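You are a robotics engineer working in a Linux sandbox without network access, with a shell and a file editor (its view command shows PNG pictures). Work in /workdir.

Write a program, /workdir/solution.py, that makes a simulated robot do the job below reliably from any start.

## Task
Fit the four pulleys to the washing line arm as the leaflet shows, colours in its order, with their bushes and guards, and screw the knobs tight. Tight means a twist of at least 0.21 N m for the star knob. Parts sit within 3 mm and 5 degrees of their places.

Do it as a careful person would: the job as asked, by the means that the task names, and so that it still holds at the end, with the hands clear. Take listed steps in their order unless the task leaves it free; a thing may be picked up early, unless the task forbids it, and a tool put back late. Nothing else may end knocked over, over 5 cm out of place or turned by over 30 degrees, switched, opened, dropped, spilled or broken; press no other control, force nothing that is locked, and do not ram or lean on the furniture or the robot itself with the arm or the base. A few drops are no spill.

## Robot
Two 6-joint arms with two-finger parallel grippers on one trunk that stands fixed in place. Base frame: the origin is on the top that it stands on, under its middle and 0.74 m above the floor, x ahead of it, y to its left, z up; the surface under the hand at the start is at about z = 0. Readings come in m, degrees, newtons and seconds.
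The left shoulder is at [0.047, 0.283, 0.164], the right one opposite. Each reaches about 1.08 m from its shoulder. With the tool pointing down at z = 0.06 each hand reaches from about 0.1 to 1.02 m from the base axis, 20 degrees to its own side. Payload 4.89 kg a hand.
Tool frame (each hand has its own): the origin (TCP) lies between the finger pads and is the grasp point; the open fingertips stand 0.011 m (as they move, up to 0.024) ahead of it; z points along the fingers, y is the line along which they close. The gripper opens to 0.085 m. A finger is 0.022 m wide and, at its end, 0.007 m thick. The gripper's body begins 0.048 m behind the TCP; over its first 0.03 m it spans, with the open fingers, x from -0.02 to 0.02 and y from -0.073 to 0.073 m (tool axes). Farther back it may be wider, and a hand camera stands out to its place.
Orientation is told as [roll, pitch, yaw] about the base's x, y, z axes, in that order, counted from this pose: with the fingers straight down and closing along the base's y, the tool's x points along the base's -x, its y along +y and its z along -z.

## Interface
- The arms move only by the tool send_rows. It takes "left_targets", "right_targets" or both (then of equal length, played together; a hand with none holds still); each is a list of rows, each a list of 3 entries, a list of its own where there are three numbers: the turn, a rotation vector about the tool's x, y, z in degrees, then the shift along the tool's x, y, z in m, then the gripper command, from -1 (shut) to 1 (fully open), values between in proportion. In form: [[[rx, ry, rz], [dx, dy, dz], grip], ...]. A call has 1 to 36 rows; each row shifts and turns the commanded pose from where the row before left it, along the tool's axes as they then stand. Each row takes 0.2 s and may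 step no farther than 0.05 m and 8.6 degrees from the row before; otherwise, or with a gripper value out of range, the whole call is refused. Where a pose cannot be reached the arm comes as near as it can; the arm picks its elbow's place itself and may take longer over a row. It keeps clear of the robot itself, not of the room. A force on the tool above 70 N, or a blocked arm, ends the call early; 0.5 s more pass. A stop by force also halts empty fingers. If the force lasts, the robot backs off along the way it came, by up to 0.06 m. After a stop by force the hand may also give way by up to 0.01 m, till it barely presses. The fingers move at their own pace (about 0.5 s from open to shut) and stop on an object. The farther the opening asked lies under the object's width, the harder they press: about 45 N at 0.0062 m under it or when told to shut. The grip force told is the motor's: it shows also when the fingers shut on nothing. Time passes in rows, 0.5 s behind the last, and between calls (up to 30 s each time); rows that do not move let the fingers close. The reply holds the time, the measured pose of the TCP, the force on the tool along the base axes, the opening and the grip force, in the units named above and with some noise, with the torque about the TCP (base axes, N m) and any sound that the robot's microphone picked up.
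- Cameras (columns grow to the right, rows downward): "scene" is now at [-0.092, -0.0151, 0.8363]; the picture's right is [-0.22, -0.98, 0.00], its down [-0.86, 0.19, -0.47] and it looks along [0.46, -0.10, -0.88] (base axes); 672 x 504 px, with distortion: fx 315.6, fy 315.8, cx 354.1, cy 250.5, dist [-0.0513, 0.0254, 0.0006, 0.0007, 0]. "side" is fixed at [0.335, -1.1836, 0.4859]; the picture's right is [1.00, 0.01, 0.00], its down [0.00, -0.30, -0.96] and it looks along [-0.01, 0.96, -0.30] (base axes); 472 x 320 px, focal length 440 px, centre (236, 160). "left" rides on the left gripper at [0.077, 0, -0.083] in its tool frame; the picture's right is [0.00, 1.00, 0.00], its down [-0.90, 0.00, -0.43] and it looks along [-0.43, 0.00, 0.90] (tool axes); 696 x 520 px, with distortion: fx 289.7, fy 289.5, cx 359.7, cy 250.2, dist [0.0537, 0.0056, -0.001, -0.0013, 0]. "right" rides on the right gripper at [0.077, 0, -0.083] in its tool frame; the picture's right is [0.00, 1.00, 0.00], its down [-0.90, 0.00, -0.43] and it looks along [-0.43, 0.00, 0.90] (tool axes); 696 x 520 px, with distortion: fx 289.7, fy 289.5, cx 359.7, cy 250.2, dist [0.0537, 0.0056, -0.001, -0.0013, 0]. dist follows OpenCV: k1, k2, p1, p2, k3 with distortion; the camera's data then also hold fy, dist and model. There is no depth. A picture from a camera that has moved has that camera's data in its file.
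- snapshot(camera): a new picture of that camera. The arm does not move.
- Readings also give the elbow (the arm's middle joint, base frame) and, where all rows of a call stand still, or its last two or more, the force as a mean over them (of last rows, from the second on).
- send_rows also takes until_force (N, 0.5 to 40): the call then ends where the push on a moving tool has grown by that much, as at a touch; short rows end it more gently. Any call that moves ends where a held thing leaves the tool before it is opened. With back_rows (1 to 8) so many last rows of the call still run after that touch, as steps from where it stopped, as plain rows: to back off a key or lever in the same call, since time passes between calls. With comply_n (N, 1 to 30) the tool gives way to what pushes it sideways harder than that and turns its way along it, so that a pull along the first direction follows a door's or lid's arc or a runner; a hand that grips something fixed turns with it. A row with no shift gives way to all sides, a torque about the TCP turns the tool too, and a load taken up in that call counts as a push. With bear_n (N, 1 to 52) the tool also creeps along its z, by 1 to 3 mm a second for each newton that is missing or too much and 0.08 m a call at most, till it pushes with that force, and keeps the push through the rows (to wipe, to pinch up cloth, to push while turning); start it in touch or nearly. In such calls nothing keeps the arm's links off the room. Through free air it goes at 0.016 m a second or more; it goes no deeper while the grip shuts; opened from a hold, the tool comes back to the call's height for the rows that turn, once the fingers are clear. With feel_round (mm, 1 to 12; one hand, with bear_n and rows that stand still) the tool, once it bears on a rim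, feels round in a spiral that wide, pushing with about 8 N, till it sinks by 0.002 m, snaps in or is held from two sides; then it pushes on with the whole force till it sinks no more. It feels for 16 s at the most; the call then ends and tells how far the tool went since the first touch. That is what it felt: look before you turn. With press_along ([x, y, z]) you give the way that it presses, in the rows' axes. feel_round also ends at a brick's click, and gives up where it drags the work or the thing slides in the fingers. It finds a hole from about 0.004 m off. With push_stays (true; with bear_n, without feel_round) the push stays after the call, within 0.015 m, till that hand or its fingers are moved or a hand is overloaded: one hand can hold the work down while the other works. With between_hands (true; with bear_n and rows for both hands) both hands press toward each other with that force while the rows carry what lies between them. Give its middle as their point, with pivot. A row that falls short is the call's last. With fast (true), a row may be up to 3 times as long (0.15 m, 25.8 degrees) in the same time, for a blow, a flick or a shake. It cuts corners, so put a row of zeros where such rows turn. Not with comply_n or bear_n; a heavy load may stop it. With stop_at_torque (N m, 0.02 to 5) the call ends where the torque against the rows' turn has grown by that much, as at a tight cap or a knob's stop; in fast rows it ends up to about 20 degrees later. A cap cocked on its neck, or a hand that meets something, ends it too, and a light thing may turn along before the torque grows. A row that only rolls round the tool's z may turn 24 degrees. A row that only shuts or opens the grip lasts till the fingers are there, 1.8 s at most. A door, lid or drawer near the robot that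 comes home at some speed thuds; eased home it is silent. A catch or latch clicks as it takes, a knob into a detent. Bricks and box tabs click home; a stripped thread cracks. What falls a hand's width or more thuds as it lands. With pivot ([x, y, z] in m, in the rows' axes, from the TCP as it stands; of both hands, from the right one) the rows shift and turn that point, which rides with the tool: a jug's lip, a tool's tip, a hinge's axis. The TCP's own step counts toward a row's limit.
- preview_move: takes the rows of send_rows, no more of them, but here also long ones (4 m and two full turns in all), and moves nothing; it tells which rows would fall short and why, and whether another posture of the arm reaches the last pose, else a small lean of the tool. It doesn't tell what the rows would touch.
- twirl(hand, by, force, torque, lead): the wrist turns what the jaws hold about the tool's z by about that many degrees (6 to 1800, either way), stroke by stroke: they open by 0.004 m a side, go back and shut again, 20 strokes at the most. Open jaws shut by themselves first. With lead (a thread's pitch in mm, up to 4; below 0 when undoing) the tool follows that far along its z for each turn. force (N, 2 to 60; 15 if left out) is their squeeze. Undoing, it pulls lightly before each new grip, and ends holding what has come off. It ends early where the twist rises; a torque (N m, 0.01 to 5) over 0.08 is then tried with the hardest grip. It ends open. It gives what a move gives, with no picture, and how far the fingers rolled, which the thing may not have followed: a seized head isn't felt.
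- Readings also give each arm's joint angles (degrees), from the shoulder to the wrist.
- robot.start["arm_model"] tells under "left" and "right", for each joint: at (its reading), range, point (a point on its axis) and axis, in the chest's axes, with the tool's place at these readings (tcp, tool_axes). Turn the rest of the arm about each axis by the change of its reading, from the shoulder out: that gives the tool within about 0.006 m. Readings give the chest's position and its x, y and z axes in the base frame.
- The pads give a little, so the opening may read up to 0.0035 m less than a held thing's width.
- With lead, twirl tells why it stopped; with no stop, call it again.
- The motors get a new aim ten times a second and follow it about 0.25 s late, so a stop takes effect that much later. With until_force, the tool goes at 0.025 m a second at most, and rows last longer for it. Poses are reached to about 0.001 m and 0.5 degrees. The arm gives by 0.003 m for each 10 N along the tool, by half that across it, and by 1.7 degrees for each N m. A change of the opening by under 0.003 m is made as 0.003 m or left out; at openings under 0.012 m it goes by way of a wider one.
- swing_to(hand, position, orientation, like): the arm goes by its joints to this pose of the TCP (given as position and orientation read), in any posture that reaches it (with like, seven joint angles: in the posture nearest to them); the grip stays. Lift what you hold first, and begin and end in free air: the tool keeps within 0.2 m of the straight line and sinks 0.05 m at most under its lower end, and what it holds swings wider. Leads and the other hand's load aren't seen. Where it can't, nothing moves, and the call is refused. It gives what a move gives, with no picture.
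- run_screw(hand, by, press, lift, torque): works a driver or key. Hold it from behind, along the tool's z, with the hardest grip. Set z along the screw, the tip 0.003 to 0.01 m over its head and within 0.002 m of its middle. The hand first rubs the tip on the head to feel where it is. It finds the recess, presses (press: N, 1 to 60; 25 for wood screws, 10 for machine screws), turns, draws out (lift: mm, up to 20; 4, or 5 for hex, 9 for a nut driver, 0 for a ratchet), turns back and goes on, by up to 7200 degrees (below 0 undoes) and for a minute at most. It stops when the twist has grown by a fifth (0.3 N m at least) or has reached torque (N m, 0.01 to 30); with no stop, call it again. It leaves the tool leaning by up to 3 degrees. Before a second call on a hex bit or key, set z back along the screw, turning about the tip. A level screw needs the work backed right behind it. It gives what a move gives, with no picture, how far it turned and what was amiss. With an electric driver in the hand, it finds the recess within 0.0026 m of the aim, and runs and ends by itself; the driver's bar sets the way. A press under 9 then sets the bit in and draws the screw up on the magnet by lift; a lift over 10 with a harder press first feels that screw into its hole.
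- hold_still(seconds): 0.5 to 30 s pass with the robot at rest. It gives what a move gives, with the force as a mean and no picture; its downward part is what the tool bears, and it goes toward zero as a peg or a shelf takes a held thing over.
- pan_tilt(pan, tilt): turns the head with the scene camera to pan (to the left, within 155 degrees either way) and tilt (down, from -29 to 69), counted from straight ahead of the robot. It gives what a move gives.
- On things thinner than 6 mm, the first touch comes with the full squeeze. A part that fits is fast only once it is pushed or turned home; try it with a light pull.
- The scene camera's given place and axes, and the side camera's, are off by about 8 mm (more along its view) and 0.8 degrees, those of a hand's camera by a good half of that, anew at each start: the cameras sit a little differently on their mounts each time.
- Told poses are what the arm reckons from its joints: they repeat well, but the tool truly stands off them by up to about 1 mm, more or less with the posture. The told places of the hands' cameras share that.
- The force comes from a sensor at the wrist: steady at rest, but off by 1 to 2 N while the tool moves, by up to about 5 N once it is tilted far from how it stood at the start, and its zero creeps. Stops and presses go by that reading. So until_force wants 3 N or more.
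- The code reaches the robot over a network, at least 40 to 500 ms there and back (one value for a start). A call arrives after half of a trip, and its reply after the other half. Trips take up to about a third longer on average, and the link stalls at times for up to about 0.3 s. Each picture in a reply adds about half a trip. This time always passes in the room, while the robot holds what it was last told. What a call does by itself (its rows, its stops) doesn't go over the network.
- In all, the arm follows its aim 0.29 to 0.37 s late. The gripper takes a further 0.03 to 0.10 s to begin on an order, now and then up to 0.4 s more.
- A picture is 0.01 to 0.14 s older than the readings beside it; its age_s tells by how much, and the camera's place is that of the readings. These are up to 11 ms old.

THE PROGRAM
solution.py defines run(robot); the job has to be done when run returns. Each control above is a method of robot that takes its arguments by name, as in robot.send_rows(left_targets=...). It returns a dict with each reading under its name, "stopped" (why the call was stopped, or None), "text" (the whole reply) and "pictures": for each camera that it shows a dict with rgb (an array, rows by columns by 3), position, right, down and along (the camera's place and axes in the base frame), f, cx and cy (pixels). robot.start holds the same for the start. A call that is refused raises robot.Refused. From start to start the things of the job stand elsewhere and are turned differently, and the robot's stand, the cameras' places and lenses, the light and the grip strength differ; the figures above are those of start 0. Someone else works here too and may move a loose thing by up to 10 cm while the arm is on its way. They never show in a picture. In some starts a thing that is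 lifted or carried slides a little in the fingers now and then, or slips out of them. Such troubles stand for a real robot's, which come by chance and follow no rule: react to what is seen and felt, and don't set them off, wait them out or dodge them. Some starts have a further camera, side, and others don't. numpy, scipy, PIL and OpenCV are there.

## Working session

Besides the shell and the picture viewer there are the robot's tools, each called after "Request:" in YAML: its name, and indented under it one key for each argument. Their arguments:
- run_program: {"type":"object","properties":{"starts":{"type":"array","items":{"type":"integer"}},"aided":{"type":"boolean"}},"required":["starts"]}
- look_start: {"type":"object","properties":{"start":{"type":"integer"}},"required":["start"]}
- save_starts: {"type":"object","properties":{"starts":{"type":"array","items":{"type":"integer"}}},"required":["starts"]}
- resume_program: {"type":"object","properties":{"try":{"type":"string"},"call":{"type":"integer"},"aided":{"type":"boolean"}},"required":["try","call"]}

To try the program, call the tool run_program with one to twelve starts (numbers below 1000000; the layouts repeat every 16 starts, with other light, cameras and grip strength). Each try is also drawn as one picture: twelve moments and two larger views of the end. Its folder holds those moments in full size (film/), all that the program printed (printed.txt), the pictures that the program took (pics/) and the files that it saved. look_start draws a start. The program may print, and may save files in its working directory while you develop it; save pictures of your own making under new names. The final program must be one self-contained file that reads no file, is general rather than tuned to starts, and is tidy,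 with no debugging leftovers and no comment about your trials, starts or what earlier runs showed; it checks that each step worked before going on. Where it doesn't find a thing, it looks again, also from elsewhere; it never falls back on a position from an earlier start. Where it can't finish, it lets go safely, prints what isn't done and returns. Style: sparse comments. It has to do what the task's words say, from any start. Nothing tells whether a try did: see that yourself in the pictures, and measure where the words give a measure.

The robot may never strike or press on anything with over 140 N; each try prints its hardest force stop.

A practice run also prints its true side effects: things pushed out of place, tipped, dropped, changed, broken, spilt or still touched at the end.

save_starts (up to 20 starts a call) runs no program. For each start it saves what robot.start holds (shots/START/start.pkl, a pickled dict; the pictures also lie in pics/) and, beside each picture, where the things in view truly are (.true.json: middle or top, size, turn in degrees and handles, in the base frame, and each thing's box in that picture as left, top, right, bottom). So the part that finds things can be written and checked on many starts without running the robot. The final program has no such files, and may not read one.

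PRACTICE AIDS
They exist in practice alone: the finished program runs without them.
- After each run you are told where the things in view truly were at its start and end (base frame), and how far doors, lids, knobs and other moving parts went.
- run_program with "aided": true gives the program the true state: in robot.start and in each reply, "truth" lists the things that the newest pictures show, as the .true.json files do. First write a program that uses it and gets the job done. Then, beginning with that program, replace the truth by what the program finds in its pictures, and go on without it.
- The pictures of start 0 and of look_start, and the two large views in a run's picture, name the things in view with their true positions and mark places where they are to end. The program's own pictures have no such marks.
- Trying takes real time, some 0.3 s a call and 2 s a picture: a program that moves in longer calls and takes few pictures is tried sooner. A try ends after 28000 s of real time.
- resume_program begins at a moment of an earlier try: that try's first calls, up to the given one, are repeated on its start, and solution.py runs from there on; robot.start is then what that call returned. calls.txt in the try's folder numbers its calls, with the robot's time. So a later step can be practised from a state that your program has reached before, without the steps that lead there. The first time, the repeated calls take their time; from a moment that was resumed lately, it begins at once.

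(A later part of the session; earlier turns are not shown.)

```bash
cd /workdir && ls && wc -l src/*.py
```

```text
an.py
att.py
bak
cal0.py
cal1.py
dev.py
ed.py
exp1.py
exp2.py
exp3.py
exp4.py
exp5.py
fake.py
fix0.npy
geo0.py
lay.pkl
lay.py
layplot.py
ld.py
lg.sh
lib0.py
m0.py
mont.py
pics
plan0.py
r0.py
r1.py
rs.py
runs
s0.py
shots
solution.py
src
st.py
st2.py
start0
t.py
v
  110 src/a_view.py
  146 src/b1_find.py
  303 src/b2_measure.py
  121 src/c_hand.py
  138 src/d_room.py
  555 src/e_job.py
 1373 total
```

```bash
cd /workdir && cat src/e_job.py
```

```text
# ---------------------------------------------------------------- the job

PARK = np.array([0.42, 0.3, 0.55])
THREAD_PITCH, KNOB_HOME, KNOB_TORQUE = 0.00125, 0.0525, 0.3
WIDE_GAP, SMALL_GAP = 0.018, 0.012
TRIES = 10
LABELS = {colour: colour + " pulley" for colour in COLOURS}


class Setback(Exception):
    """A step didn't work."""


def upright_grasp(shape, foot, yaw=0.0, pitch=0.0):
    """The pose that holds a standing part; leaning fingers take it by their lower corners."""
    corner = 0.008 * np.clip(pitch / 25, -1, 1)
    height = shape.tips + (FINGER_HALF - abs(corner)) * abs(np.sin(np.radians(pitch)))
    return pose(foot + height * UP - axes((0, pitch, yaw)) @ (-corner, 0, tip_reach(shape.held)), yaw, pitch)


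def off_table(q, width):
    """The pose, raised as far as the fingertips need."""
    R = axes(q[3:])
    lowest = q[2] + tip_reach(width) * R[2, 2] - FINGER_HALF * abs(R[2, 0])
    return shifted(q, max(0.0, 0.002 - lowest) * UP)


def grasp_pose(part, yaw, pitch):
    """The pose that holds a loose part; one that has fallen over is taken where it is widest."""
    if part.standing:
        return upright_grasp(part.shape, part.foot, yaw, pitch)
    waist = part.foot + np.mean(part.shape.drums[0][1:]) * part.axis
    return off_table(pose(waist + axes((0, pitch, yaw))[:, 2] * (0.006 - tip_reach(part.width)), yaw, pitch), part.width)


def grasp_angles(part):
    """Yaws with their costs, and pitches, worth trying on this part."""
    pitches = (0, 15, -15, 25, -25, 35, -35, 45) if part.standing else range(-54, 73, 3)
    if part.standing and part.lobe is not None:
        turns = np.arange(-240, 241, 20)
        return part.lobe + turns, 10 * (turns % 60 != 0), pitches
    if abs(part.axis[2]) < 0.97:
        turns = np.add.outer(np.arange(-360, 361, 180), (-20, 0, 20)).ravel()
        return np.degrees(np.arctan2(part.axis[1], part.axis[0])) + turns, 30 * (turns % 180 != 0), pitches
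    turns = np.arange(-255, 256, 15)
    return turns, 0 * turns, pitches


def righting_pitch(axis):
    """The tool's pitch at which a held part with this axis stands upright."""
    return np.degrees(np.arctan2(axis[0], -axis[2]))


def approach(grasp):
    """The poses well over a part and just over it."""
    low = shifted(grasp, 0.026 * UP)
    return shifted(low, -0.08 * axes(grasp[3:])[:, 2]), low


class Job:
    def __init__(self, robot):
        self.robot = robot
        self.hands = [Hand(robot, "left"), Hand(robot, "right")]
        self.hand = self.hands[0]
        self.room = Room(self.hands)
        self.scene_shift = np.zeros(3)
        self.misses = []
        self.fallen = set()

    # ---- getting about

    def park(self):
        if self.room.studs is not None:
            self.go(pose(PARK * (1, self.hand.side, 1)))

    def use(self, hand):
        if hand is not self.hand:
            self.park()
            self.hand = hand

    def go(self, goal, opening=None, then=(), settle=0):
        hand = self.hand
        if opening is not None:
            hand.opening = opening
        way = self.room.route(hand, goal, hand.holds())
        if way is None:
            raise Setback("found no free way for the arm")
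        if not hand.move([(q, FAST) for q in way] + list(then), settle=settle):
            raise Setback(f"the arm stopped on its way ({hand.reply['stopped']})")

    def withdraw(self):
        hand = self.hand
        if hand.now[2] < CARRY_HEIGHT - 0.01:
            lifted = shifted(hand.aim, 0.025 * UP)
            back = max(0.0, CARRY_HEIGHT - lifted[2]) * axes(lifted[3:])[:, 2]
            hand.move([(lifted, SLOW), (shifted(lifted, -back), 2 * SLOW)])

    def visit(self, poses):
        """Yields a picture from each of the poses that the hand can get to."""
        for q in poses:
            if self.room.clearance(self.hand, q, FULL_OPEN)[0] > 0.01:
                try:
                    self.go(q, FULL_OPEN, settle=3)
                except Setback:
                    continue
                yield self.hand.look()

    # ---- looking

    def scene(self):
        pic = self.robot.snapshot(camera="scene")["pictures"]["scene"]
        return View({**pic, "position": pic["position"] + self.scene_shift})

    def observe(self, view):
        """Brings the list of loose parts up to date; returns those that are surely seen standing."""
        near = view.p[2] < 0.5
        reach = 1.3 * view.p[2] if near else np.inf
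        table = TableMap(view, corner=view.p[:2] - reach, size=(2 * reach,) * 2) if near else TableMap(view)

        def in_sight(part):
            over = 0.0 if part.shape is GUARD else BAR_TOP + 0.004  # the bar is as grey as a guard
            return apart(part.xy, view.p) < reach - 0.03 and part.xy[0] > -0.04 and self.room.shows(view, part.xy, over)

        fitted = sum(self.room.stacks, [])
        brass = "bush" if fitted.count("bush") < 4 else "knob" if "yellow" in fitted else "yellow"
        seen, sure = list(filter(in_sight, table.parts(brass))), []
        for part in seen if near else ():
            fit = RingFit(view, part.shape)
            foot, _ = fit.slide(part.foot, 0.008)
            if fit.stands(foot):
                part.place(foot)
                part.score, part.lobe = 1.0, lobe_angle(view, foot) if part.shape is KNOB else None
                sure.append(part)
        seen = [next((old for old in self.room.loose if new.score < old.score == 1 and apart(old.xy, new.xy) < 0.012), new) for new in seen]
        kept = [old for old in self.room.loose
                if all(apart(old.xy, new.xy) > old.shape.radius + 0.5 * new.shape.radius for new in seen)
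                and not (in_sight(old) and table.bare(old.xy))]
        self.room.loose = seen + kept
        return sure

    def survey(self):
        """Finds the bar, the leaflet and the loose parts from the head."""
        for hand in self.hands:
            if not hand.move([(pose(PARK * (1, hand.side, 1)), FAST)]):
                raise Setback("an arm can't be raised")
        room = self.room
        for pan in (None, 0, -20, 20):
            if pan is not None:
                self.robot.pan_tilt(pan=pan, tilt=62)
            view = self.scene()
            bar, leaflet = TableMap(view, BAR_TOP, 0.004).bar(), TableMap(view, res=0.004).leaflet()
            if min(bar[2], leaflet[2]) > 0.8:
                break
        else:
            raise Setback("the washing line arm or its leaflet isn't to be seen")
        room.studs = bar[0] + np.outer(STUD_STEPS, heading(bar[1] + np.pi / 2)[:2])
        room.leaflet = leaflet[:2]
        room.left_wall = max(TableMap(view, 0.0, 0.004).left_edge() + 0.03, 0.53)
        self.observe(view)
        rough = room.loose
        self.measure_studs()
        pairs = [min((new.xy - old.xy for old in rough if old.name == new.name), key=np.linalg.norm, default=(1, 1))
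                 for new in room.loose if new.score == 1]
        shift = np.median([d for d in pairs if np.linalg.norm(d) < 0.05] + [room.studs.mean(0) - bar[0]], axis=0)
        self.scene_shift = at(shift, 0)
        room.leaflet = (leaflet[0] + shift, leaflet[1])
        room.loose = [part for part in room.loose if part.score == 1]
        self.use(self.hands[1])
        self.observe(self.scene())
        self.measure_studs()

    def measure_studs(self):
        """Finds how this hand's camera sits, and where the studs are for this hand."""
        hand, room = self.hand, self.room
        centre, along = room.studs.mean(0), unit(room.studs[0] - room.studs[-1])
        angle = np.arctan2(along[1], along[0]) - np.pi / 2
        rounds = (((0.0, 0.22, 0), (-0.12, 0.13, 0), (-0.05, 0.14, -80), (0.0, 0.125, 0), (0.05, 0.14, 80), (0.11, 0.13, 0)),
                  ((0.1, 0.17, -45), (0.03, 0.125, -20), (-0.03, 0.125, 20), (-0.1, 0.17, 45)),
                  ((-0.1, 0.14, -110), (0.0, 0.18, -60), (0.0, 0.18, 60), (0.1, 0.14, 110)))
        views = []
        for stops in rounds:
            views += self.visit([pose(at(centre + d * along, z), yaw) for d, z, yaw in stops])
            mount = calibrate(views, centre)
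            studs = None if mount is None else find_studs(views, centre, angle)
            if studs is not None:
                hand.mount = mount
                room.studs = plate_first(views, studs)
                hand.studs = room.studs.copy()
                for view in views:
                    self.observe(view)
                return
        raise Setback("the studs weren't found")

    def read_leaflet(self):
        leaflet = self.room.leaflet
        yaw = np.degrees(leaflet[1])
        places = ((0.05, 0.14, -35), (0.05, 0.09, -35), (0.0, 0.12, -45), (0.1, 0.12, -25))
        poses = [pose(leaflet_point(leaflet, right, 0.195) - far * axes((0, pitch, yaw))[:, 2], yaw, pitch)
                 for right, far, pitch in places]
        for view in self.visit(poses):
            colours = read_colours(view, leaflet)
            if colours:
                return colours
        raise Setback("the leaflet's colours can't be read")

    def missed(self, part):
        """The grasps that have failed on this part."""
        return [grasp for name, xy, grasp in self.misses if name == part.name and apart(xy, part.xy) < 0.03]

    def search(self, name):
        """Looks from the head, then with each hand round its arm's base, till such a part is known."""
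        def known():
            return any(p.name == name and p.score > 0.6 and len(self.missed(p)) < 2 for p in self.room.loose)

        if known():
            return
        self.park()
        self.observe(self.scene())
        for hand in sorted(self.hands, key=lambda h: h is not self.hand):
            if known():
                return
            self.use(hand)
            stops = ((0.3, 0), (0.3, 50), (0.3, -60), (0.45, -40), (0.42, 0))
            for view in self.visit([pose(at(hand.base + r * heading(np.radians(hand.side * turn)), 0.22), hand.side * turn, 20)
                                    for r, turn in stops]):
                self.observe(view)
                if known():
                    return

    def examine(self, guess, doubtful):
        """The part under the hand as it is now; one that may not be standing is looked at from three sides."""
        hand, room = self.hand, self.room
        views = [hand.look()]
        standing = self.observe(views[0])
        part = min((p for p in room.loose if p.name == guess.name), key=lambda p: apart(p.xy, guess.xy), default=None)
        if part is None or apart(part.xy, guess.xy) > 0.03:
            raise Setback("it isn't where it was seen")
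        if part in standing and not doubtful:
            return part
        poses = np.array([pose(at(part.xy, part.top) - 0.08 * axes((0, pitch, yaw))[:, 2], yaw, pitch)
                          for pitch in (-10, 15, 35) for yaw in range(-180, 181, 15)])
        poses = poses[room.clearance(hand, poses, FULL_OPEN) > 0.012]
        eyes = poses[:, :3] + np.reshape([axes(q[3:]) @ CAMERA_AT for q in poses], (-1, 3))
        for _ in range(min(2, len(poses))):
            fresh = np.min([np.linalg.norm(eyes - view.p, axis=1) for view in views], axis=0).clip(0, 0.15)
            views += self.visit([poses[np.argmax(fresh - 0.0002 * abs(poses[:, 5] - hand.now[5]))]])
        foot, axis, score = find_attitude(views, part)
        if score < 0.3:
            room.loose.remove(part)
            raise Setback("what was taken for it looks different from near by")
        part.place(foot, axis)
        part.score = 1.0
        if not part.standing:
            self.fallen.add(part.name)
        return part

    # ---- taking and leaving

    def reaches(self, hand, shape, stud):
        xy = self.room.studs[stud]
        return arm_balls(hand.base, [pose(at(xy, CARRY_HEIGHT)), upright_grasp(shape, at(xy, shape.seat))], shape.held)[2].min() > 0.01

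    def grasps(self, hand, part, stud):
        """Yields the cost, roughly in seconds, and the pose of each way for this hand to take the part."""
        over_stud, direct = pose(at(self.room.studs[stud], CARRY_HEIGHT)), self.reaches(hand, part.shape, stud)
        yaws, yaw_costs, pitches = grasp_angles(part)
        missed = self.missed(part)
        for pitch in pitches:
            grasps = np.array([grasp_pose(part, yaw, pitch) for yaw in yaws])
            high, low = np.swapaxes([approach(q) for q in grasps], 0, 1)
            gaps = np.min([self.room.clearance(hand, q, part.width + WIDE_GAP, part) for q in (grasps, low, (low + high) / 2, high)], axis=0)
            for q, start, gap, cost in zip(grasps, high, gaps, yaw_costs):
                cost += 0.2 * (duration(hand.now, start) + duration(start, over_stud)) + 80 * max(0, 1 - gap / 0.014) ** 2
                cost += 20 * (pitch != 0 or not direct) + 0.2 * abs(pitch) + 8 * (hand is not self.hand)
                cost += 30 * (part.score < 0.6) + sum(30 + 30 * (abs(old - q)[3:].max() < 25) for old in missed)
                righting = righting_pitch(part.axis @ axes(q[3:]))
                cost += 1.5 * abs(righting - np.clip(righting, -35, 45))
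                if gap > 0:
                    yield cost, q
            if part.standing and pitch == 0 and gaps.max() > 0.014 and not missed:
                return

    def choose(self, parts, hands, stud):
        options = [(cost, hand, part, q) for hand in hands for part in parts for cost, q in self.grasps(hand, part, stud)]
        if not options:
            raise Setback("none was found that a hand can take")
        return min(options, key=lambda option: option[0])[1:]

    def take(self, name, stud):
        """Picks up a part of this kind; tells whether it is held straight."""
        self.search(name)
        hand, part, grasp = self.choose([p for p in self.room.loose if p.name == name], self.hands, stud)
        doubtful = name in self.fallen or self.missed(part)
        self.misses.append((name, part.xy, grasp))
        self.use(hand)
        self.go(approach(grasp)[0], part.width + WIDE_GAP, settle=2)
        part = self.examine(part, doubtful)
        self.misses.pop()
        options = list(self.grasps(hand, part, stud))
        grasp = min(options, key=lambda option: option[0])[1] if options else grasp
        self.misses.append((name, part.xy, grasp))
        if not options:
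            raise Setback("this hand can't get at it")
        high, low = approach(grasp)
        self.go(high, part.width + WIDE_GAP, then=[(low, 2 * SLOW)], settle=2)
        self.confirm(part)
        grasp = shifted(grasp_pose(part, grasp[5], grasp[4]), (hand.aim - hand.now)[:3])
        self.close_on(part, grasp)
        self.misses.pop()
        self.room.loose.remove(part)
        if not hand.move([(low, SLOW), (high, 2 * SLOW)]):
            raise Setback("it didn't come up with the hand")
        return part.standing and grasp[4] == 0

    def confirm(self, part):
        """Takes a last look at the part from just over it."""
        view = self.hand.look()
        if part.standing:
            fit = RingFit(view, part.shape)
            foot, _ = fit.slide(part.foot, 0.005)
            if fit.stands(foot):
                return part.place(foot)
        elif Silhouette(view, part.name, part.foot + part.shape.height / 2 * part.axis).scores([part.axis], np.zeros((1, 3))) > 0.12:
            return
        raise Setback("it isn't under the hand")

    def close_on(self, part, grasp):
        hand = self.hand
        if not hand.move([(approach(grasp)[1], SLOW), (grasp, 0.005)], until_force=6):
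            raise Setback("the fingers met something beside it")
        load = Load(part.name, hand.to_tool(part.foot) * (1, 0, 1), part.axis @ axes(hand.now[3:]))
        if abs(hand.grip(0) - part.width) > 0.0035:
            hand.grip(part.width + WIDE_GAP)
            raise Setback("the fingers didn't get it")
        hand.load = load

    def landings(self):
        """Yields poses that set the held part on free spots of the table, as upright as the hand can lean."""
        hand, room, load = self.hand, self.room, self.hand.load
        shape, opening = SHAPES[load.name], min(hand.width + WIDE_GAP, FULL_OPEN)

        def landing(spot, yaw, pitch):
            R = axes((0, pitch, yaw))
            return off_table(pose(at(spot, shape.rest(R @ load.axis)) - R @ load.foot, yaw, pitch), hand.width)

        for steepest in np.linspace(np.clip(righting_pitch(load.axis), -60, 72), 0, 40):
            centres, radii, _ = arm_balls(hand.base, landing(PARK, 0, steepest), opening)
            if (centres[0, :, 2] - radii)[radii > 0.015].min() > 0.009:
                break
        spots = room.studs.mean(0) + np.mgrid[-0.14:0.22:0.02, -0.44:0.41:0.02].reshape(2, -1).T
        space = room.distance(np.c_[spots, np.full(len(spots), 0.01)], parts=room.loose)
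        space = np.minimum(space, np.min([np.linalg.norm(spots - h.base[:2], axis=1) - 0.24 for h in self.hands], axis=0))
        order = np.argsort(0.1 * np.linalg.norm(spots - hand.now[:2], axis=1) - space.clip(0, 0.08))
        for pitch in steepest * np.array([1, 0.75, 0.5, 0]):
            tried = []
            for spot in spots[order][space[order] > shape.radius + 0.012]:
                if any(apart(spot, old) < 0.035 for old in tried):
                    continue
                tried.append(spot)
                downs = np.array([landing(spot, yaw, pitch) for yaw in range(-180, 181, 20)])
                gaps = room.clearance(hand, [q for down in downs for q in (down, *approach(down))], opening)
                down = min(downs[gaps.reshape(-1, 3).min(1) > 0.008], key=lambda q: abs(q[5] - hand.now[5]) + 0.5 * abs(q[5]), default=None)
                if down is not None and room.route(hand, approach(down)[0], laden=True):
                    yield down

    def put_down(self):
        hand = self.hand
        for down in itertools.islice(self.landings(), 4):
            high, low = approach(down)
            self.go(high, then=[(low, 2 * SLOW)])
            hand.move([(shifted(down, -0.0015 * UP), 0.004)], until_force=5)
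            if not hand.holds():
                raise Setback("it slipped out of the fingers")
            if hand.now[2] < down[2] + 0.012:
                self.room.loose.append(Part(hand.load.name, hand.from_tool(hand.load.foot), 0.9))
                hand.release(WIDE_GAP)
                return self.withdraw()
            self.withdraw()
        raise Setback("found no free spot to put it down")

    # ---- fitting

    def fetch(self, name, stud):
        """Brings a part over the stud's tip. One that can't go there as it is held is set down anew instead."""
        straight = self.take(name, stud)
        hand, shape = self.hand, SHAPES[name]
        if not straight or not self.reaches(hand, shape, stud):
            self.put_down()
            return False
        self.go(pose(at(hand.studs[stud], CARRY_HEIGHT)), settle=2)
        self.check_load()
        return True

    def check_load(self):
        """Measures how the part now sits in the fingers."""
        hand, taken = self.hand, self.hand.load
        shape = SHAPES[taken.name]
        foot, swing, score = RingFit(hand.look(), shape).swing(hand.from_tool(taken.foot), axes(hand.now[3:]))
        if not hand.holds() or score < SURE_FIT:
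            raise Setback("it isn't seen in the fingers")
        foot, angle = hand.to_tool(foot), np.radians(swing)
        hand.load = Load(taken.name, foot, np.array([np.sin(angle), 0, -np.cos(angle)]))
        if abs(swing) > 2 or foot[2] - taken.foot[2] > 0.0035 or (shape is KNOB and abs(foot[0]) > 0.0015):
            raise Setback("it has slid in the fingers")

    def slip_on(self, shape, stud):
        """Lowers the held part over the stud till it meets something."""
        hand = self.hand

        def toward(z):
            return shifted(hand.aim, at(hand.studs[stud], z) - hand.from_tool(hand.load.foot))

        for gap in (0.01, 0.004):
            if not hand.move([(toward(STUD_TOP + gap), SLOW)], settle=1):
                raise Setback("the hand was stopped over the stud")
        hand.move([(toward(STUD_TOP + 0.003), CREEP), (toward(shape.seat - 0.0015), CREEP)], until_force=10)

    def retake(self, name, stud, height):
        """Takes hold of a part that is on its stud but not home."""
        part = Part(name, self.hand.studs[stud], 1.0)
        part.place(at(part.xy, height))
        self.hand.grip(part.width + WIDE_GAP)
        self.close_on(part, grasp_pose(part, self.hand.aim[5], 0))

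    def seat(self, shape):
        """Presses the held part home, or screws it home, and lets go."""
        hand = self.hand

        def proud():
            return hand.from_tool(hand.load.foot)[2] - shape.seat

        for force in (8, 12, 30):
            if proud() > 0.002 and hand.holds():
                hand.move([], settle=3, bear_n=force, feel_round=4)
        if not hand.holds() or proud() > min(0.008, 0.6 * (STUD_TOP - shape.seat)):
            raise Setback("it didn't go onto its stud")
        if shape is KNOB:
            self.screw()
        else:
            hand.release(SMALL_GAP)

    def screw(self):
        """Runs the held knob down its thread and tightens it."""
        hand = self.hand
        hand.load = None
        yaws = hand.aim[5] + np.arange(-300, 301, 10)
        yaws = yaws[(self.room.clearance(hand, [pose(hand.aim, yaw) for yaw in yaws], 0.045) > 0.003) | (yaws == hand.aim[5])]
        for _ in range(12):
            if not hand.roll(yaws.min(), KNOB.held - 0.003, THREAD_PITCH, stop_at_torque=0.08):
                break
            hand.roll(yaws.min() + np.ptp(yaws) // 60 * 60, KNOB.held + SMALL_GAP)
        for _ in range(4):
            reply = self.robot.twirl(hand=hand.name, by=720, force=20, torque=KNOB_TORQUE, lead=1000 * THREAD_PITCH)
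            hand.read(reply, follow=True)
            hand.opening = hand.width
            if "rose to the torque" in (reply["stopped"] or ""):
                return
        raise Setback("it doesn't get tight")

    def height_on_stud(self, shape, stud):
        """The height at which the hand's camera shows such a part's foot on the stud, or None."""
        self.use(min(self.hands, key=lambda h: (not self.reaches(h, shape, stud), h is not self.hand)))
        hand = self.hand
        if apart(hand.aim, hand.studs[stud]) < 0.01 and abs(hand.aim[4]) < 2:
            hand.move([(shifted(hand.aim, (0.11 - hand.aim[2]) * UP), 2 * SLOW)], settle=2)
        else:
            self.go(pose(at(hand.studs[stud], 0.125)), FULL_OPEN, settle=2)
        for again in (False, True):
            if again:
                self.withdraw()
                self.go(pose(hand.aim, hand.aim[5] - np.copysign(70, hand.aim[5])), FULL_OPEN, settle=2)
            foot, score = RingFit(hand.look(), shape).rise(hand.studs[stud], min(shape.seat, KNOB_HOME) - 0.004, STUD_TOP + 0.003)
            if score > SURE_FIT:
                return foot[2]
        return None

    def recover(self):
        """Frees the hand after a setback, and looks where things have got to."""
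        hand = self.hand
        if hand.load:
            self.fallen.add(hand.load.name)
            if not hand.holds():
                hand.load = None
        self.withdraw()
        if hand.holds():
            return self.put_down()
        for view in self.visit([shifted(hand.aim, max(0, 0.2 - hand.aim[2]) * UP)]):
            self.observe(view)

    def fit(self, name, stud):
        """Fits one part, with further tries after setbacks; tells whether it is seen in its seat."""
        shape, height, upset, brought = SHAPES[name], None, False, False

        def home():
            return height is not None and abs(height - min(shape.seat, KNOB_HOME)) < (0.0025 if shape is KNOB else 0.006)

        for _ in range(TRIES):
            try:
                if upset:
                    self.recover()
                    height = self.height_on_stud(shape, stud) if brought else None
                    upset = brought = False
                if shape is KNOB or not home():
                    if height is None and not self.fetch(name, stud):
                        continue
                    brought = True
                    if height is None:
                        self.slip_on(shape, stud)
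                    else:
                        self.retake(name, stud, height)
                    self.seat(shape)
                    height = self.height_on_stud(shape, stud)
                if not home():
                    raise Setback("it isn't seen in its seat")
                self.room.stacks[stud].append(name)
                self.withdraw()
                return True
            except (Setback, self.robot.Refused) as why:
                print(f"{LABELS.get(name, name)} for stud {stud + 1}: {why}")
                upset = True
                lost = self.hand.load is not None and not self.hand.holds()
                brought = brought or (lost and apart(self.hand.now, self.room.studs[stud]) < 0.03)
        self.recover()
        return False

    def do(self):
        self.survey()
        colours = self.read_leaflet()
        for level, names in enumerate((["bush"] * 4, colours, ["guard"] * 4, ["knob"] * 4)):
            for stud, name in list(enumerate(names)) * 2:
                if len(self.room.stacks[stud]) == level:
                    self.fit(name, stud)

    def stand_back(self):
        """Leaves the hands empty and clear of the work."""
        hand = self.hand
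        for step in (self.withdraw, lambda: hand.holds() and self.put_down(), self.withdraw, self.park):
            try:
                step()
            except (Setback, self.robot.Refused) as why:
                print(f"While standing back: {why}")


def run(robot):
    job = Job(robot)
    try:
        job.do()
    except (Setback, robot.Refused) as why:
        print(f"Can't go on: {why}")
    job.stand_back()
    missing = [f"{kind} on stud {stud + 1}" for stud, stack in enumerate(job.room.stacks)
               for kind in ("bush", "pulley", "guard", "tight knob")[len(stack):]]
    print("Not done: " + ", ".join(missing) if missing else "All four pulleys are fitted and their knobs are tight.")
```

```bash
cd /workdir && cat src/a_view.py src/b1_find.py
```

```text
"""Fits bushes, pulleys, guards and star knobs to the washing line arm."""
import itertools
from typing import NamedTuple

import cv2
import numpy as np
from scipy.ndimage import map_coordinates
from scipy.optimize import least_squares
from scipy.spatial.transform import Rotation as Rot

UP = np.array([0.0, 0.0, 1.0])
BAR_TOP, STUD_TOP, STUD_RADIUS, STUD_PITCH = 0.02, 0.066, 0.00375, 0.09
STUD_STEPS = STUD_PITCH * np.array([1.5, 0.5, -0.5, -1.5])


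class Shape(NamedTuple):
    radius: float
    height: float
    held: float  # width between the pads
    tips: float  # height of the fingertips over the part's foot
    seat: float  # height of its foot once it is on the stud
    rings: tuple  # round edges seen from above: (radius, height)
    drums: tuple  # its body, the widest piece first: (radius, lower end, upper end)

    def rest(self, axis):
        """The height of the foot when the part touches the table with its axis this way."""
        return max(r * np.hypot(*axis[:2]) - h * axis[2] for r, *ends in self.drums for h in ends)


BUSH = Shape(0.013, 0.022, 0.0135, 0.006, 0.0198, ((0.0042, 0.0218), (0.0068, 0.0215), (0.013, 0.0015)),
             ((0.013, 0.0, 0.002), (0.007, 0.002, 0.022)))
PULLEY = Shape(0.026, 0.017, 0.0515, 0.002, 0.0222, ((0.0072, 0.0161), (0.0259, 0.0166)),
               ((0.026, 0.0, 0.017),))
GUARD = Shape(0.0295, 0.016, 0.021, 0.0078, 0.037, ((0.0043, 0.0159), (0.0109, 0.0156), (0.0295, 0.0064)),
              ((0.0295, 0.0, 0.0064), (0.0109, 0.0064, 0.016)))
KNOB = Shape(0.016, 0.019, 0.03, 0.005, 0.0605, ((0.004, 0.0191), (0.0133, 0.0191)),
             ((0.0145, 0.0055, 0.019), (0.0095, 0.0, 0.0055)))
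SHAPES = {"bush": BUSH, "guard": GUARD, "knob": KNOB, "red": PULLEY, "green": PULLEY, "blue": PULLEY, "yellow": PULLEY}


def unit(v):
    return np.asarray(v, float) / np.linalg.norm(v)


def at(xy, z):
    return np.array([xy[0], xy[1], z], float)


def heading(angle):
    return np.stack([np.cos(angle), np.sin(angle), np.zeros_like(angle)], -1)


def apart(a, b):
    return float(np.hypot(a[0] - b[0], a[1] - b[1]))


def vertex(a, b, c):
    """Offset of the peak of the parabola through three samples."""
    return 0.5 * (a - c) / np.minimum(a + c - 2 * b, -1e-9)


class View:
    """A picture with its camera; mount corrects the told place and turn."""

    def __init__(self, pic, mount=np.zeros(6), hidden=None):
        self.hidden = hidden
        self.rgb = np.ascontiguousarray(pic["rgb"], np.float32)
        self.told_p = np.array(pic["position"], float)
        self.told_R = Rot.from_matrix(np.array([pic["right"], pic["down"], pic["along"]]).T).as_matrix()
        self.K = np.array([[pic["f"], 0, pic["cx"]], [0, pic.get("fy", pic["f"]), pic["cy"]], [0, 0, 1.0]])
        self.dist = np.array(pic.get("dist", np.zeros(5)), float)
        self.remount(mount)

    def remount(self, mount):
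        self.p = self.told_p + self.told_R @ mount[:3]
        self.R = self.told_R @ Rot.from_rotvec(mount[3:]).as_matrix()

    def project(self, points):
        q = (np.asarray(points) - self.p) @ self.R
        depth = np.maximum(q[..., 2], 1e-3)
        x, y = np.clip(q[..., 0] / depth, -2, 2), np.clip(q[..., 1] / depth, -2, 2)
        k1, k2, p1, p2, k3 = self.dist
        r2 = x * x + y * y
        k = 1 + r2 * (k1 + r2 * (k2 + r2 * k3))
        u = x * k + 2 * p1 * x * y + p2 * (r2 + 2 * x * x)
        v = y * k + p1 * (r2 + 2 * y * y) + 2 * p2 * x * y
        return np.stack([u * self.K[0, 0] + self.K[0, 2], v * self.K[1, 1] + self.K[1, 2]], -1)

    def rays(self, uv):
        uv = np.asarray(uv, float).reshape(-1, 1, 2)
        n = cv2.undistortPointsIter(uv, self.K, self.dist, None, None, (3, 30, 1e-9)).reshape(-1, 2)
        return np.c_[n, np.ones(len(n))]

    def land(self, rays, z):
        d = rays @ self.R.T
        return self.p + d * ((z - self.p[2]) / d[:, 2])[:, None]

    def sample(self, points):
        """The colours at a grid of points, and which of them the picture shows."""
        uv = self.project(points).astype(np.float32)
        img = cv2.remap(self.rgb, uv[..., 0], uv[..., 1], cv2.INTER_CUBIC, borderMode=cv2.BORDER_REPLICATE)
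        shown = (uv > 2).all(-1) & (uv < np.array(self.rgb.shape[1::-1]) - 3).all(-1)
        if self.hidden:
            shown &= ~self.hidden(self.p, points)
        return img.clip(0, 255), shown

    def plan(self, corner, shape, z, res):
        """The plane at height z seen from above (rows along x)."""
        x, y = np.meshgrid(corner[0] + res * np.arange(shape[0]), corner[1] + res * np.arange(shape[1]), indexing="ij")
        return self.sample(np.dstack([x, y, np.full_like(x, z)]))


# ---------------------------------------------------------------- finding things

COLOURS = ("red", "green", "blue", "yellow")
AREA_CORNER, AREA_SIZE = np.array([-0.1, -0.85]), np.array([1.0, 1.7])
LEAFLET_WIDTH, LEAFLET_HEIGHT, LEAFLET_LEAN = 0.42, 0.297, np.radians(35)


def tones(img):
    """Log brightness, log red/green and log green/blue."""
    r, g, b = np.moveaxis(np.log(img + 12.0), -1, 0)
    return np.stack([(r + g) / 2, r - g, g - b], -1).astype(np.float32)


def wood_tone(t, valid):
    warm = valid & (t[..., 1] > 0.05) & (t[..., 2] > 0.22) & (t[..., 2] < 0.9) & (t[..., 0] > 4.2)
    return np.median(t[warm if warm.sum() > 50 else valid], axis=0)


def wood_in(view):
    t = tones(view.rgb[::4, ::4])
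    return wood_tone(t, np.ones(t.shape[:2], bool))


def closed(mask, size):
    disc = cv2.getStructuringElement(cv2.MORPH_ELLIPSE, (int(size) | 1,) * 2)
    return cv2.morphologyEx(mask.astype(np.float32), cv2.MORPH_CLOSE, disc)


def materials(t, wood):
    """Masks of what each pixel may show, judged against the wood."""
    light, rg, gb = np.moveaxis(t - wood, -1, 0)
    blue = (rg < -0.36) & (gb < -0.5) & (rg + gb < -1.0)
    green = (rg < -0.45) & (gb > -0.35)
    grey = (rg < 0.2) & ~blue & ~green
    masks = {
        "red": (rg > 0.4) & (gb < 0.1),
        "green": green,
        "blue": blue,
        "yellow": (gb > 0.22) & (rg < 0.4) & (rg > -0.4),
        "guard": grey & (rg + gb < -0.25) & (light > -0.7),
        "knob": grey & (rg + gb < -0.15) & (light < -0.5),
    }
    masks["wood"] = ~np.any(list(masks.values()), axis=0)
    masks["bush"] = masks["yellow"]
    return masks


class Part:
    """A loose part; its score is 1 once a hand's camera has measured it."""

    def __init__(self, name, xy, score):
        self.name, self.shape, self.score, self.lobe = name, SHAPES[name], score, None
        self.place(at(xy, 0))

    def place(self, foot, axis=UP):
        self.foot, self.axis = foot, axis
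        self.xy = (foot + self.shape.height / 2 * axis)[:2]
        self.top = foot[2] + self.shape.rest(-axis)
        self.standing = axis is UP
        self.width = self.shape.held if self.standing else 2 * self.shape.drums[0][0]


class TableMap:
    """One picture as a map of materials on the table."""

    def __init__(self, view, z=0.01, res=0.002, corner=AREA_CORNER, size=AREA_SIZE):
        self.view, self.res, self.corner = view, res, np.asarray(corner)
        img, self.valid = view.plan(corner, np.round(np.asarray(size) / res).astype(int), z, res)
        t = tones(cv2.GaussianBlur(img, (0, 0), 0.7))
        self.wood = wood_tone(t, self.valid)
        self.masks = {k: (m & self.valid).astype(np.float32) for k, m in materials(t, self.wood).items()}
        self.masks["bush"] = closed(self.masks["bush"], 5)  # bridges the glint on the brass

    def cell(self, xy):
        ij = np.round((np.asarray(xy)[:2] - self.corner) / self.res).astype(int)
        return tuple(np.clip(ij, 0, np.array(self.valid.shape) - 1))

    def bare(self, xy):
        i, j = self.cell(xy)
        return self.masks["wood"][max(i - 4, 0):i + 5, max(j - 4, 0):j + 5].mean() > 0.7

    def share(self, name, region, reach, angle=0.0):
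        """For each cell, the share of a material in a region (a test on x, y) round it."""
        n = int(reach / self.res) + 1
        x, y = np.mgrid[-n:n + 1, -n:n + 1] * self.res
        c, s = np.cos(angle), np.sin(angle)
        kernel = region(c * x + s * y, c * y - s * x).astype(np.float32)
        return cv2.filter2D(self.masks[name], -1, kernel / kernel.sum(), borderType=cv2.BORDER_CONSTANT)

    def ring(self, name, inner, outer):
        return self.share(name, lambda x, y: (np.hypot(x, y) >= inner) & (np.hypot(x, y) <= outer), outer)

    def parts(self, brass="bush"):
        """Whatever looks like a loose part; brass names what a small yellow patch is taken for."""
        found = []
        for name in COLOURS + ("guard", "knob", "bush"):
            r = SHAPES[name].radius
            fill = self.ring(name, 0.2 * r, 0.95 * r)
            halo = self.ring(name, 1.15 * r + 0.005, 1.15 * r + 0.013)
            wood = self.ring("wood", 1.15 * r + 0.005, 1.15 * r + 0.013)
            score = cv2.GaussianBlur(fill - halo, (0, 0), 0.002 / self.res)
            top = score == cv2.dilate(score, np.ones((int(r / self.res) * 2 + 1,) * 2, np.uint8))
            for ij in np.argwhere(top & (score > 0.4) & (wood > 0.35)):
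                value = min(score[tuple(ij)], 0.25 + 0.75 * wood[tuple(ij)])
                found.append(Part(brass if name == "bush" else name, self.corner + ij * self.res, min(float(value), 0.99)))
        kept = []
        for part in sorted(found, key=lambda p: -p.score):
            if all(apart(part.xy, other.xy) > max(part.shape.radius, other.shape.radius) for other in kept):
                kept.append(part)
        return kept

    def best_fit(self, terms, angles):
        """Place, angle and score where the weighted shares (weight, material, region) sum highest."""
        best = (None, 0.0, -1.0)
        for angle in np.radians(angles):
            score = sum(w * self.share(name, region, 0.26, angle) for w, name, region in terms)
            if score.max() > best[2]:
                ij = np.unravel_index(score.argmax(), score.shape)
                best = (self.corner + np.array(ij) * self.res, angle, float(score.max()))
        return best

    def fit(self, terms):
        rough = np.degrees(self.best_fit(terms, np.arange(-42, 43, 6))[1])
        return self.best_fit(terms, rough + np.arange(-4, 4.1, 1))

    def bar(self):
        return self.fit([(0.5, "guard", lambda x, y: (abs(x) < 0.017) & (abs(y) < 0.195)),
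                         (0.4, "wood", lambda x, y: (abs(abs(x) - 0.035) < 0.012) & (abs(y) < 0.17)),
                         (0.1, "wood", lambda x, y: (abs(x) < 0.017) & (abs(abs(y) - 0.225) < 0.02))])

    def leaflet(self):
        """The middle of the leaflet's lower edge."""
        half = LEAFLET_WIDTH / 2
        return self.fit([(0.2, "guard", lambda x, y: (abs(x - 0.015) < 0.015) & (abs(y) < half)),
                         (0.3, "guard", lambda x, y: (abs(x - 0.1) < 0.05) & (abs(y) < half - 0.04)),
                         (0.35, "wood", lambda x, y: (abs(x + 0.015) < 0.015) & (abs(y) < half)),
                         (0.15, "wood", lambda x, y: (abs(x - 0.015) < 0.015) & (abs(abs(y) - half - 0.02) < 0.02))])

    def left_edge(self):
        """The y at which the table top ends on the left."""
        rows = slice(self.cell((0.35, 0))[0], self.cell((0.65, 0))[0])
        first = self.cell((0, 0.47))[1]
        wooden = cv2.blur(self.masks["wood"][rows], (3, 1)).mean(0)[first:] > 0.4
        return 0.47 + self.res * np.argmin(np.r_[wooden, False])
```

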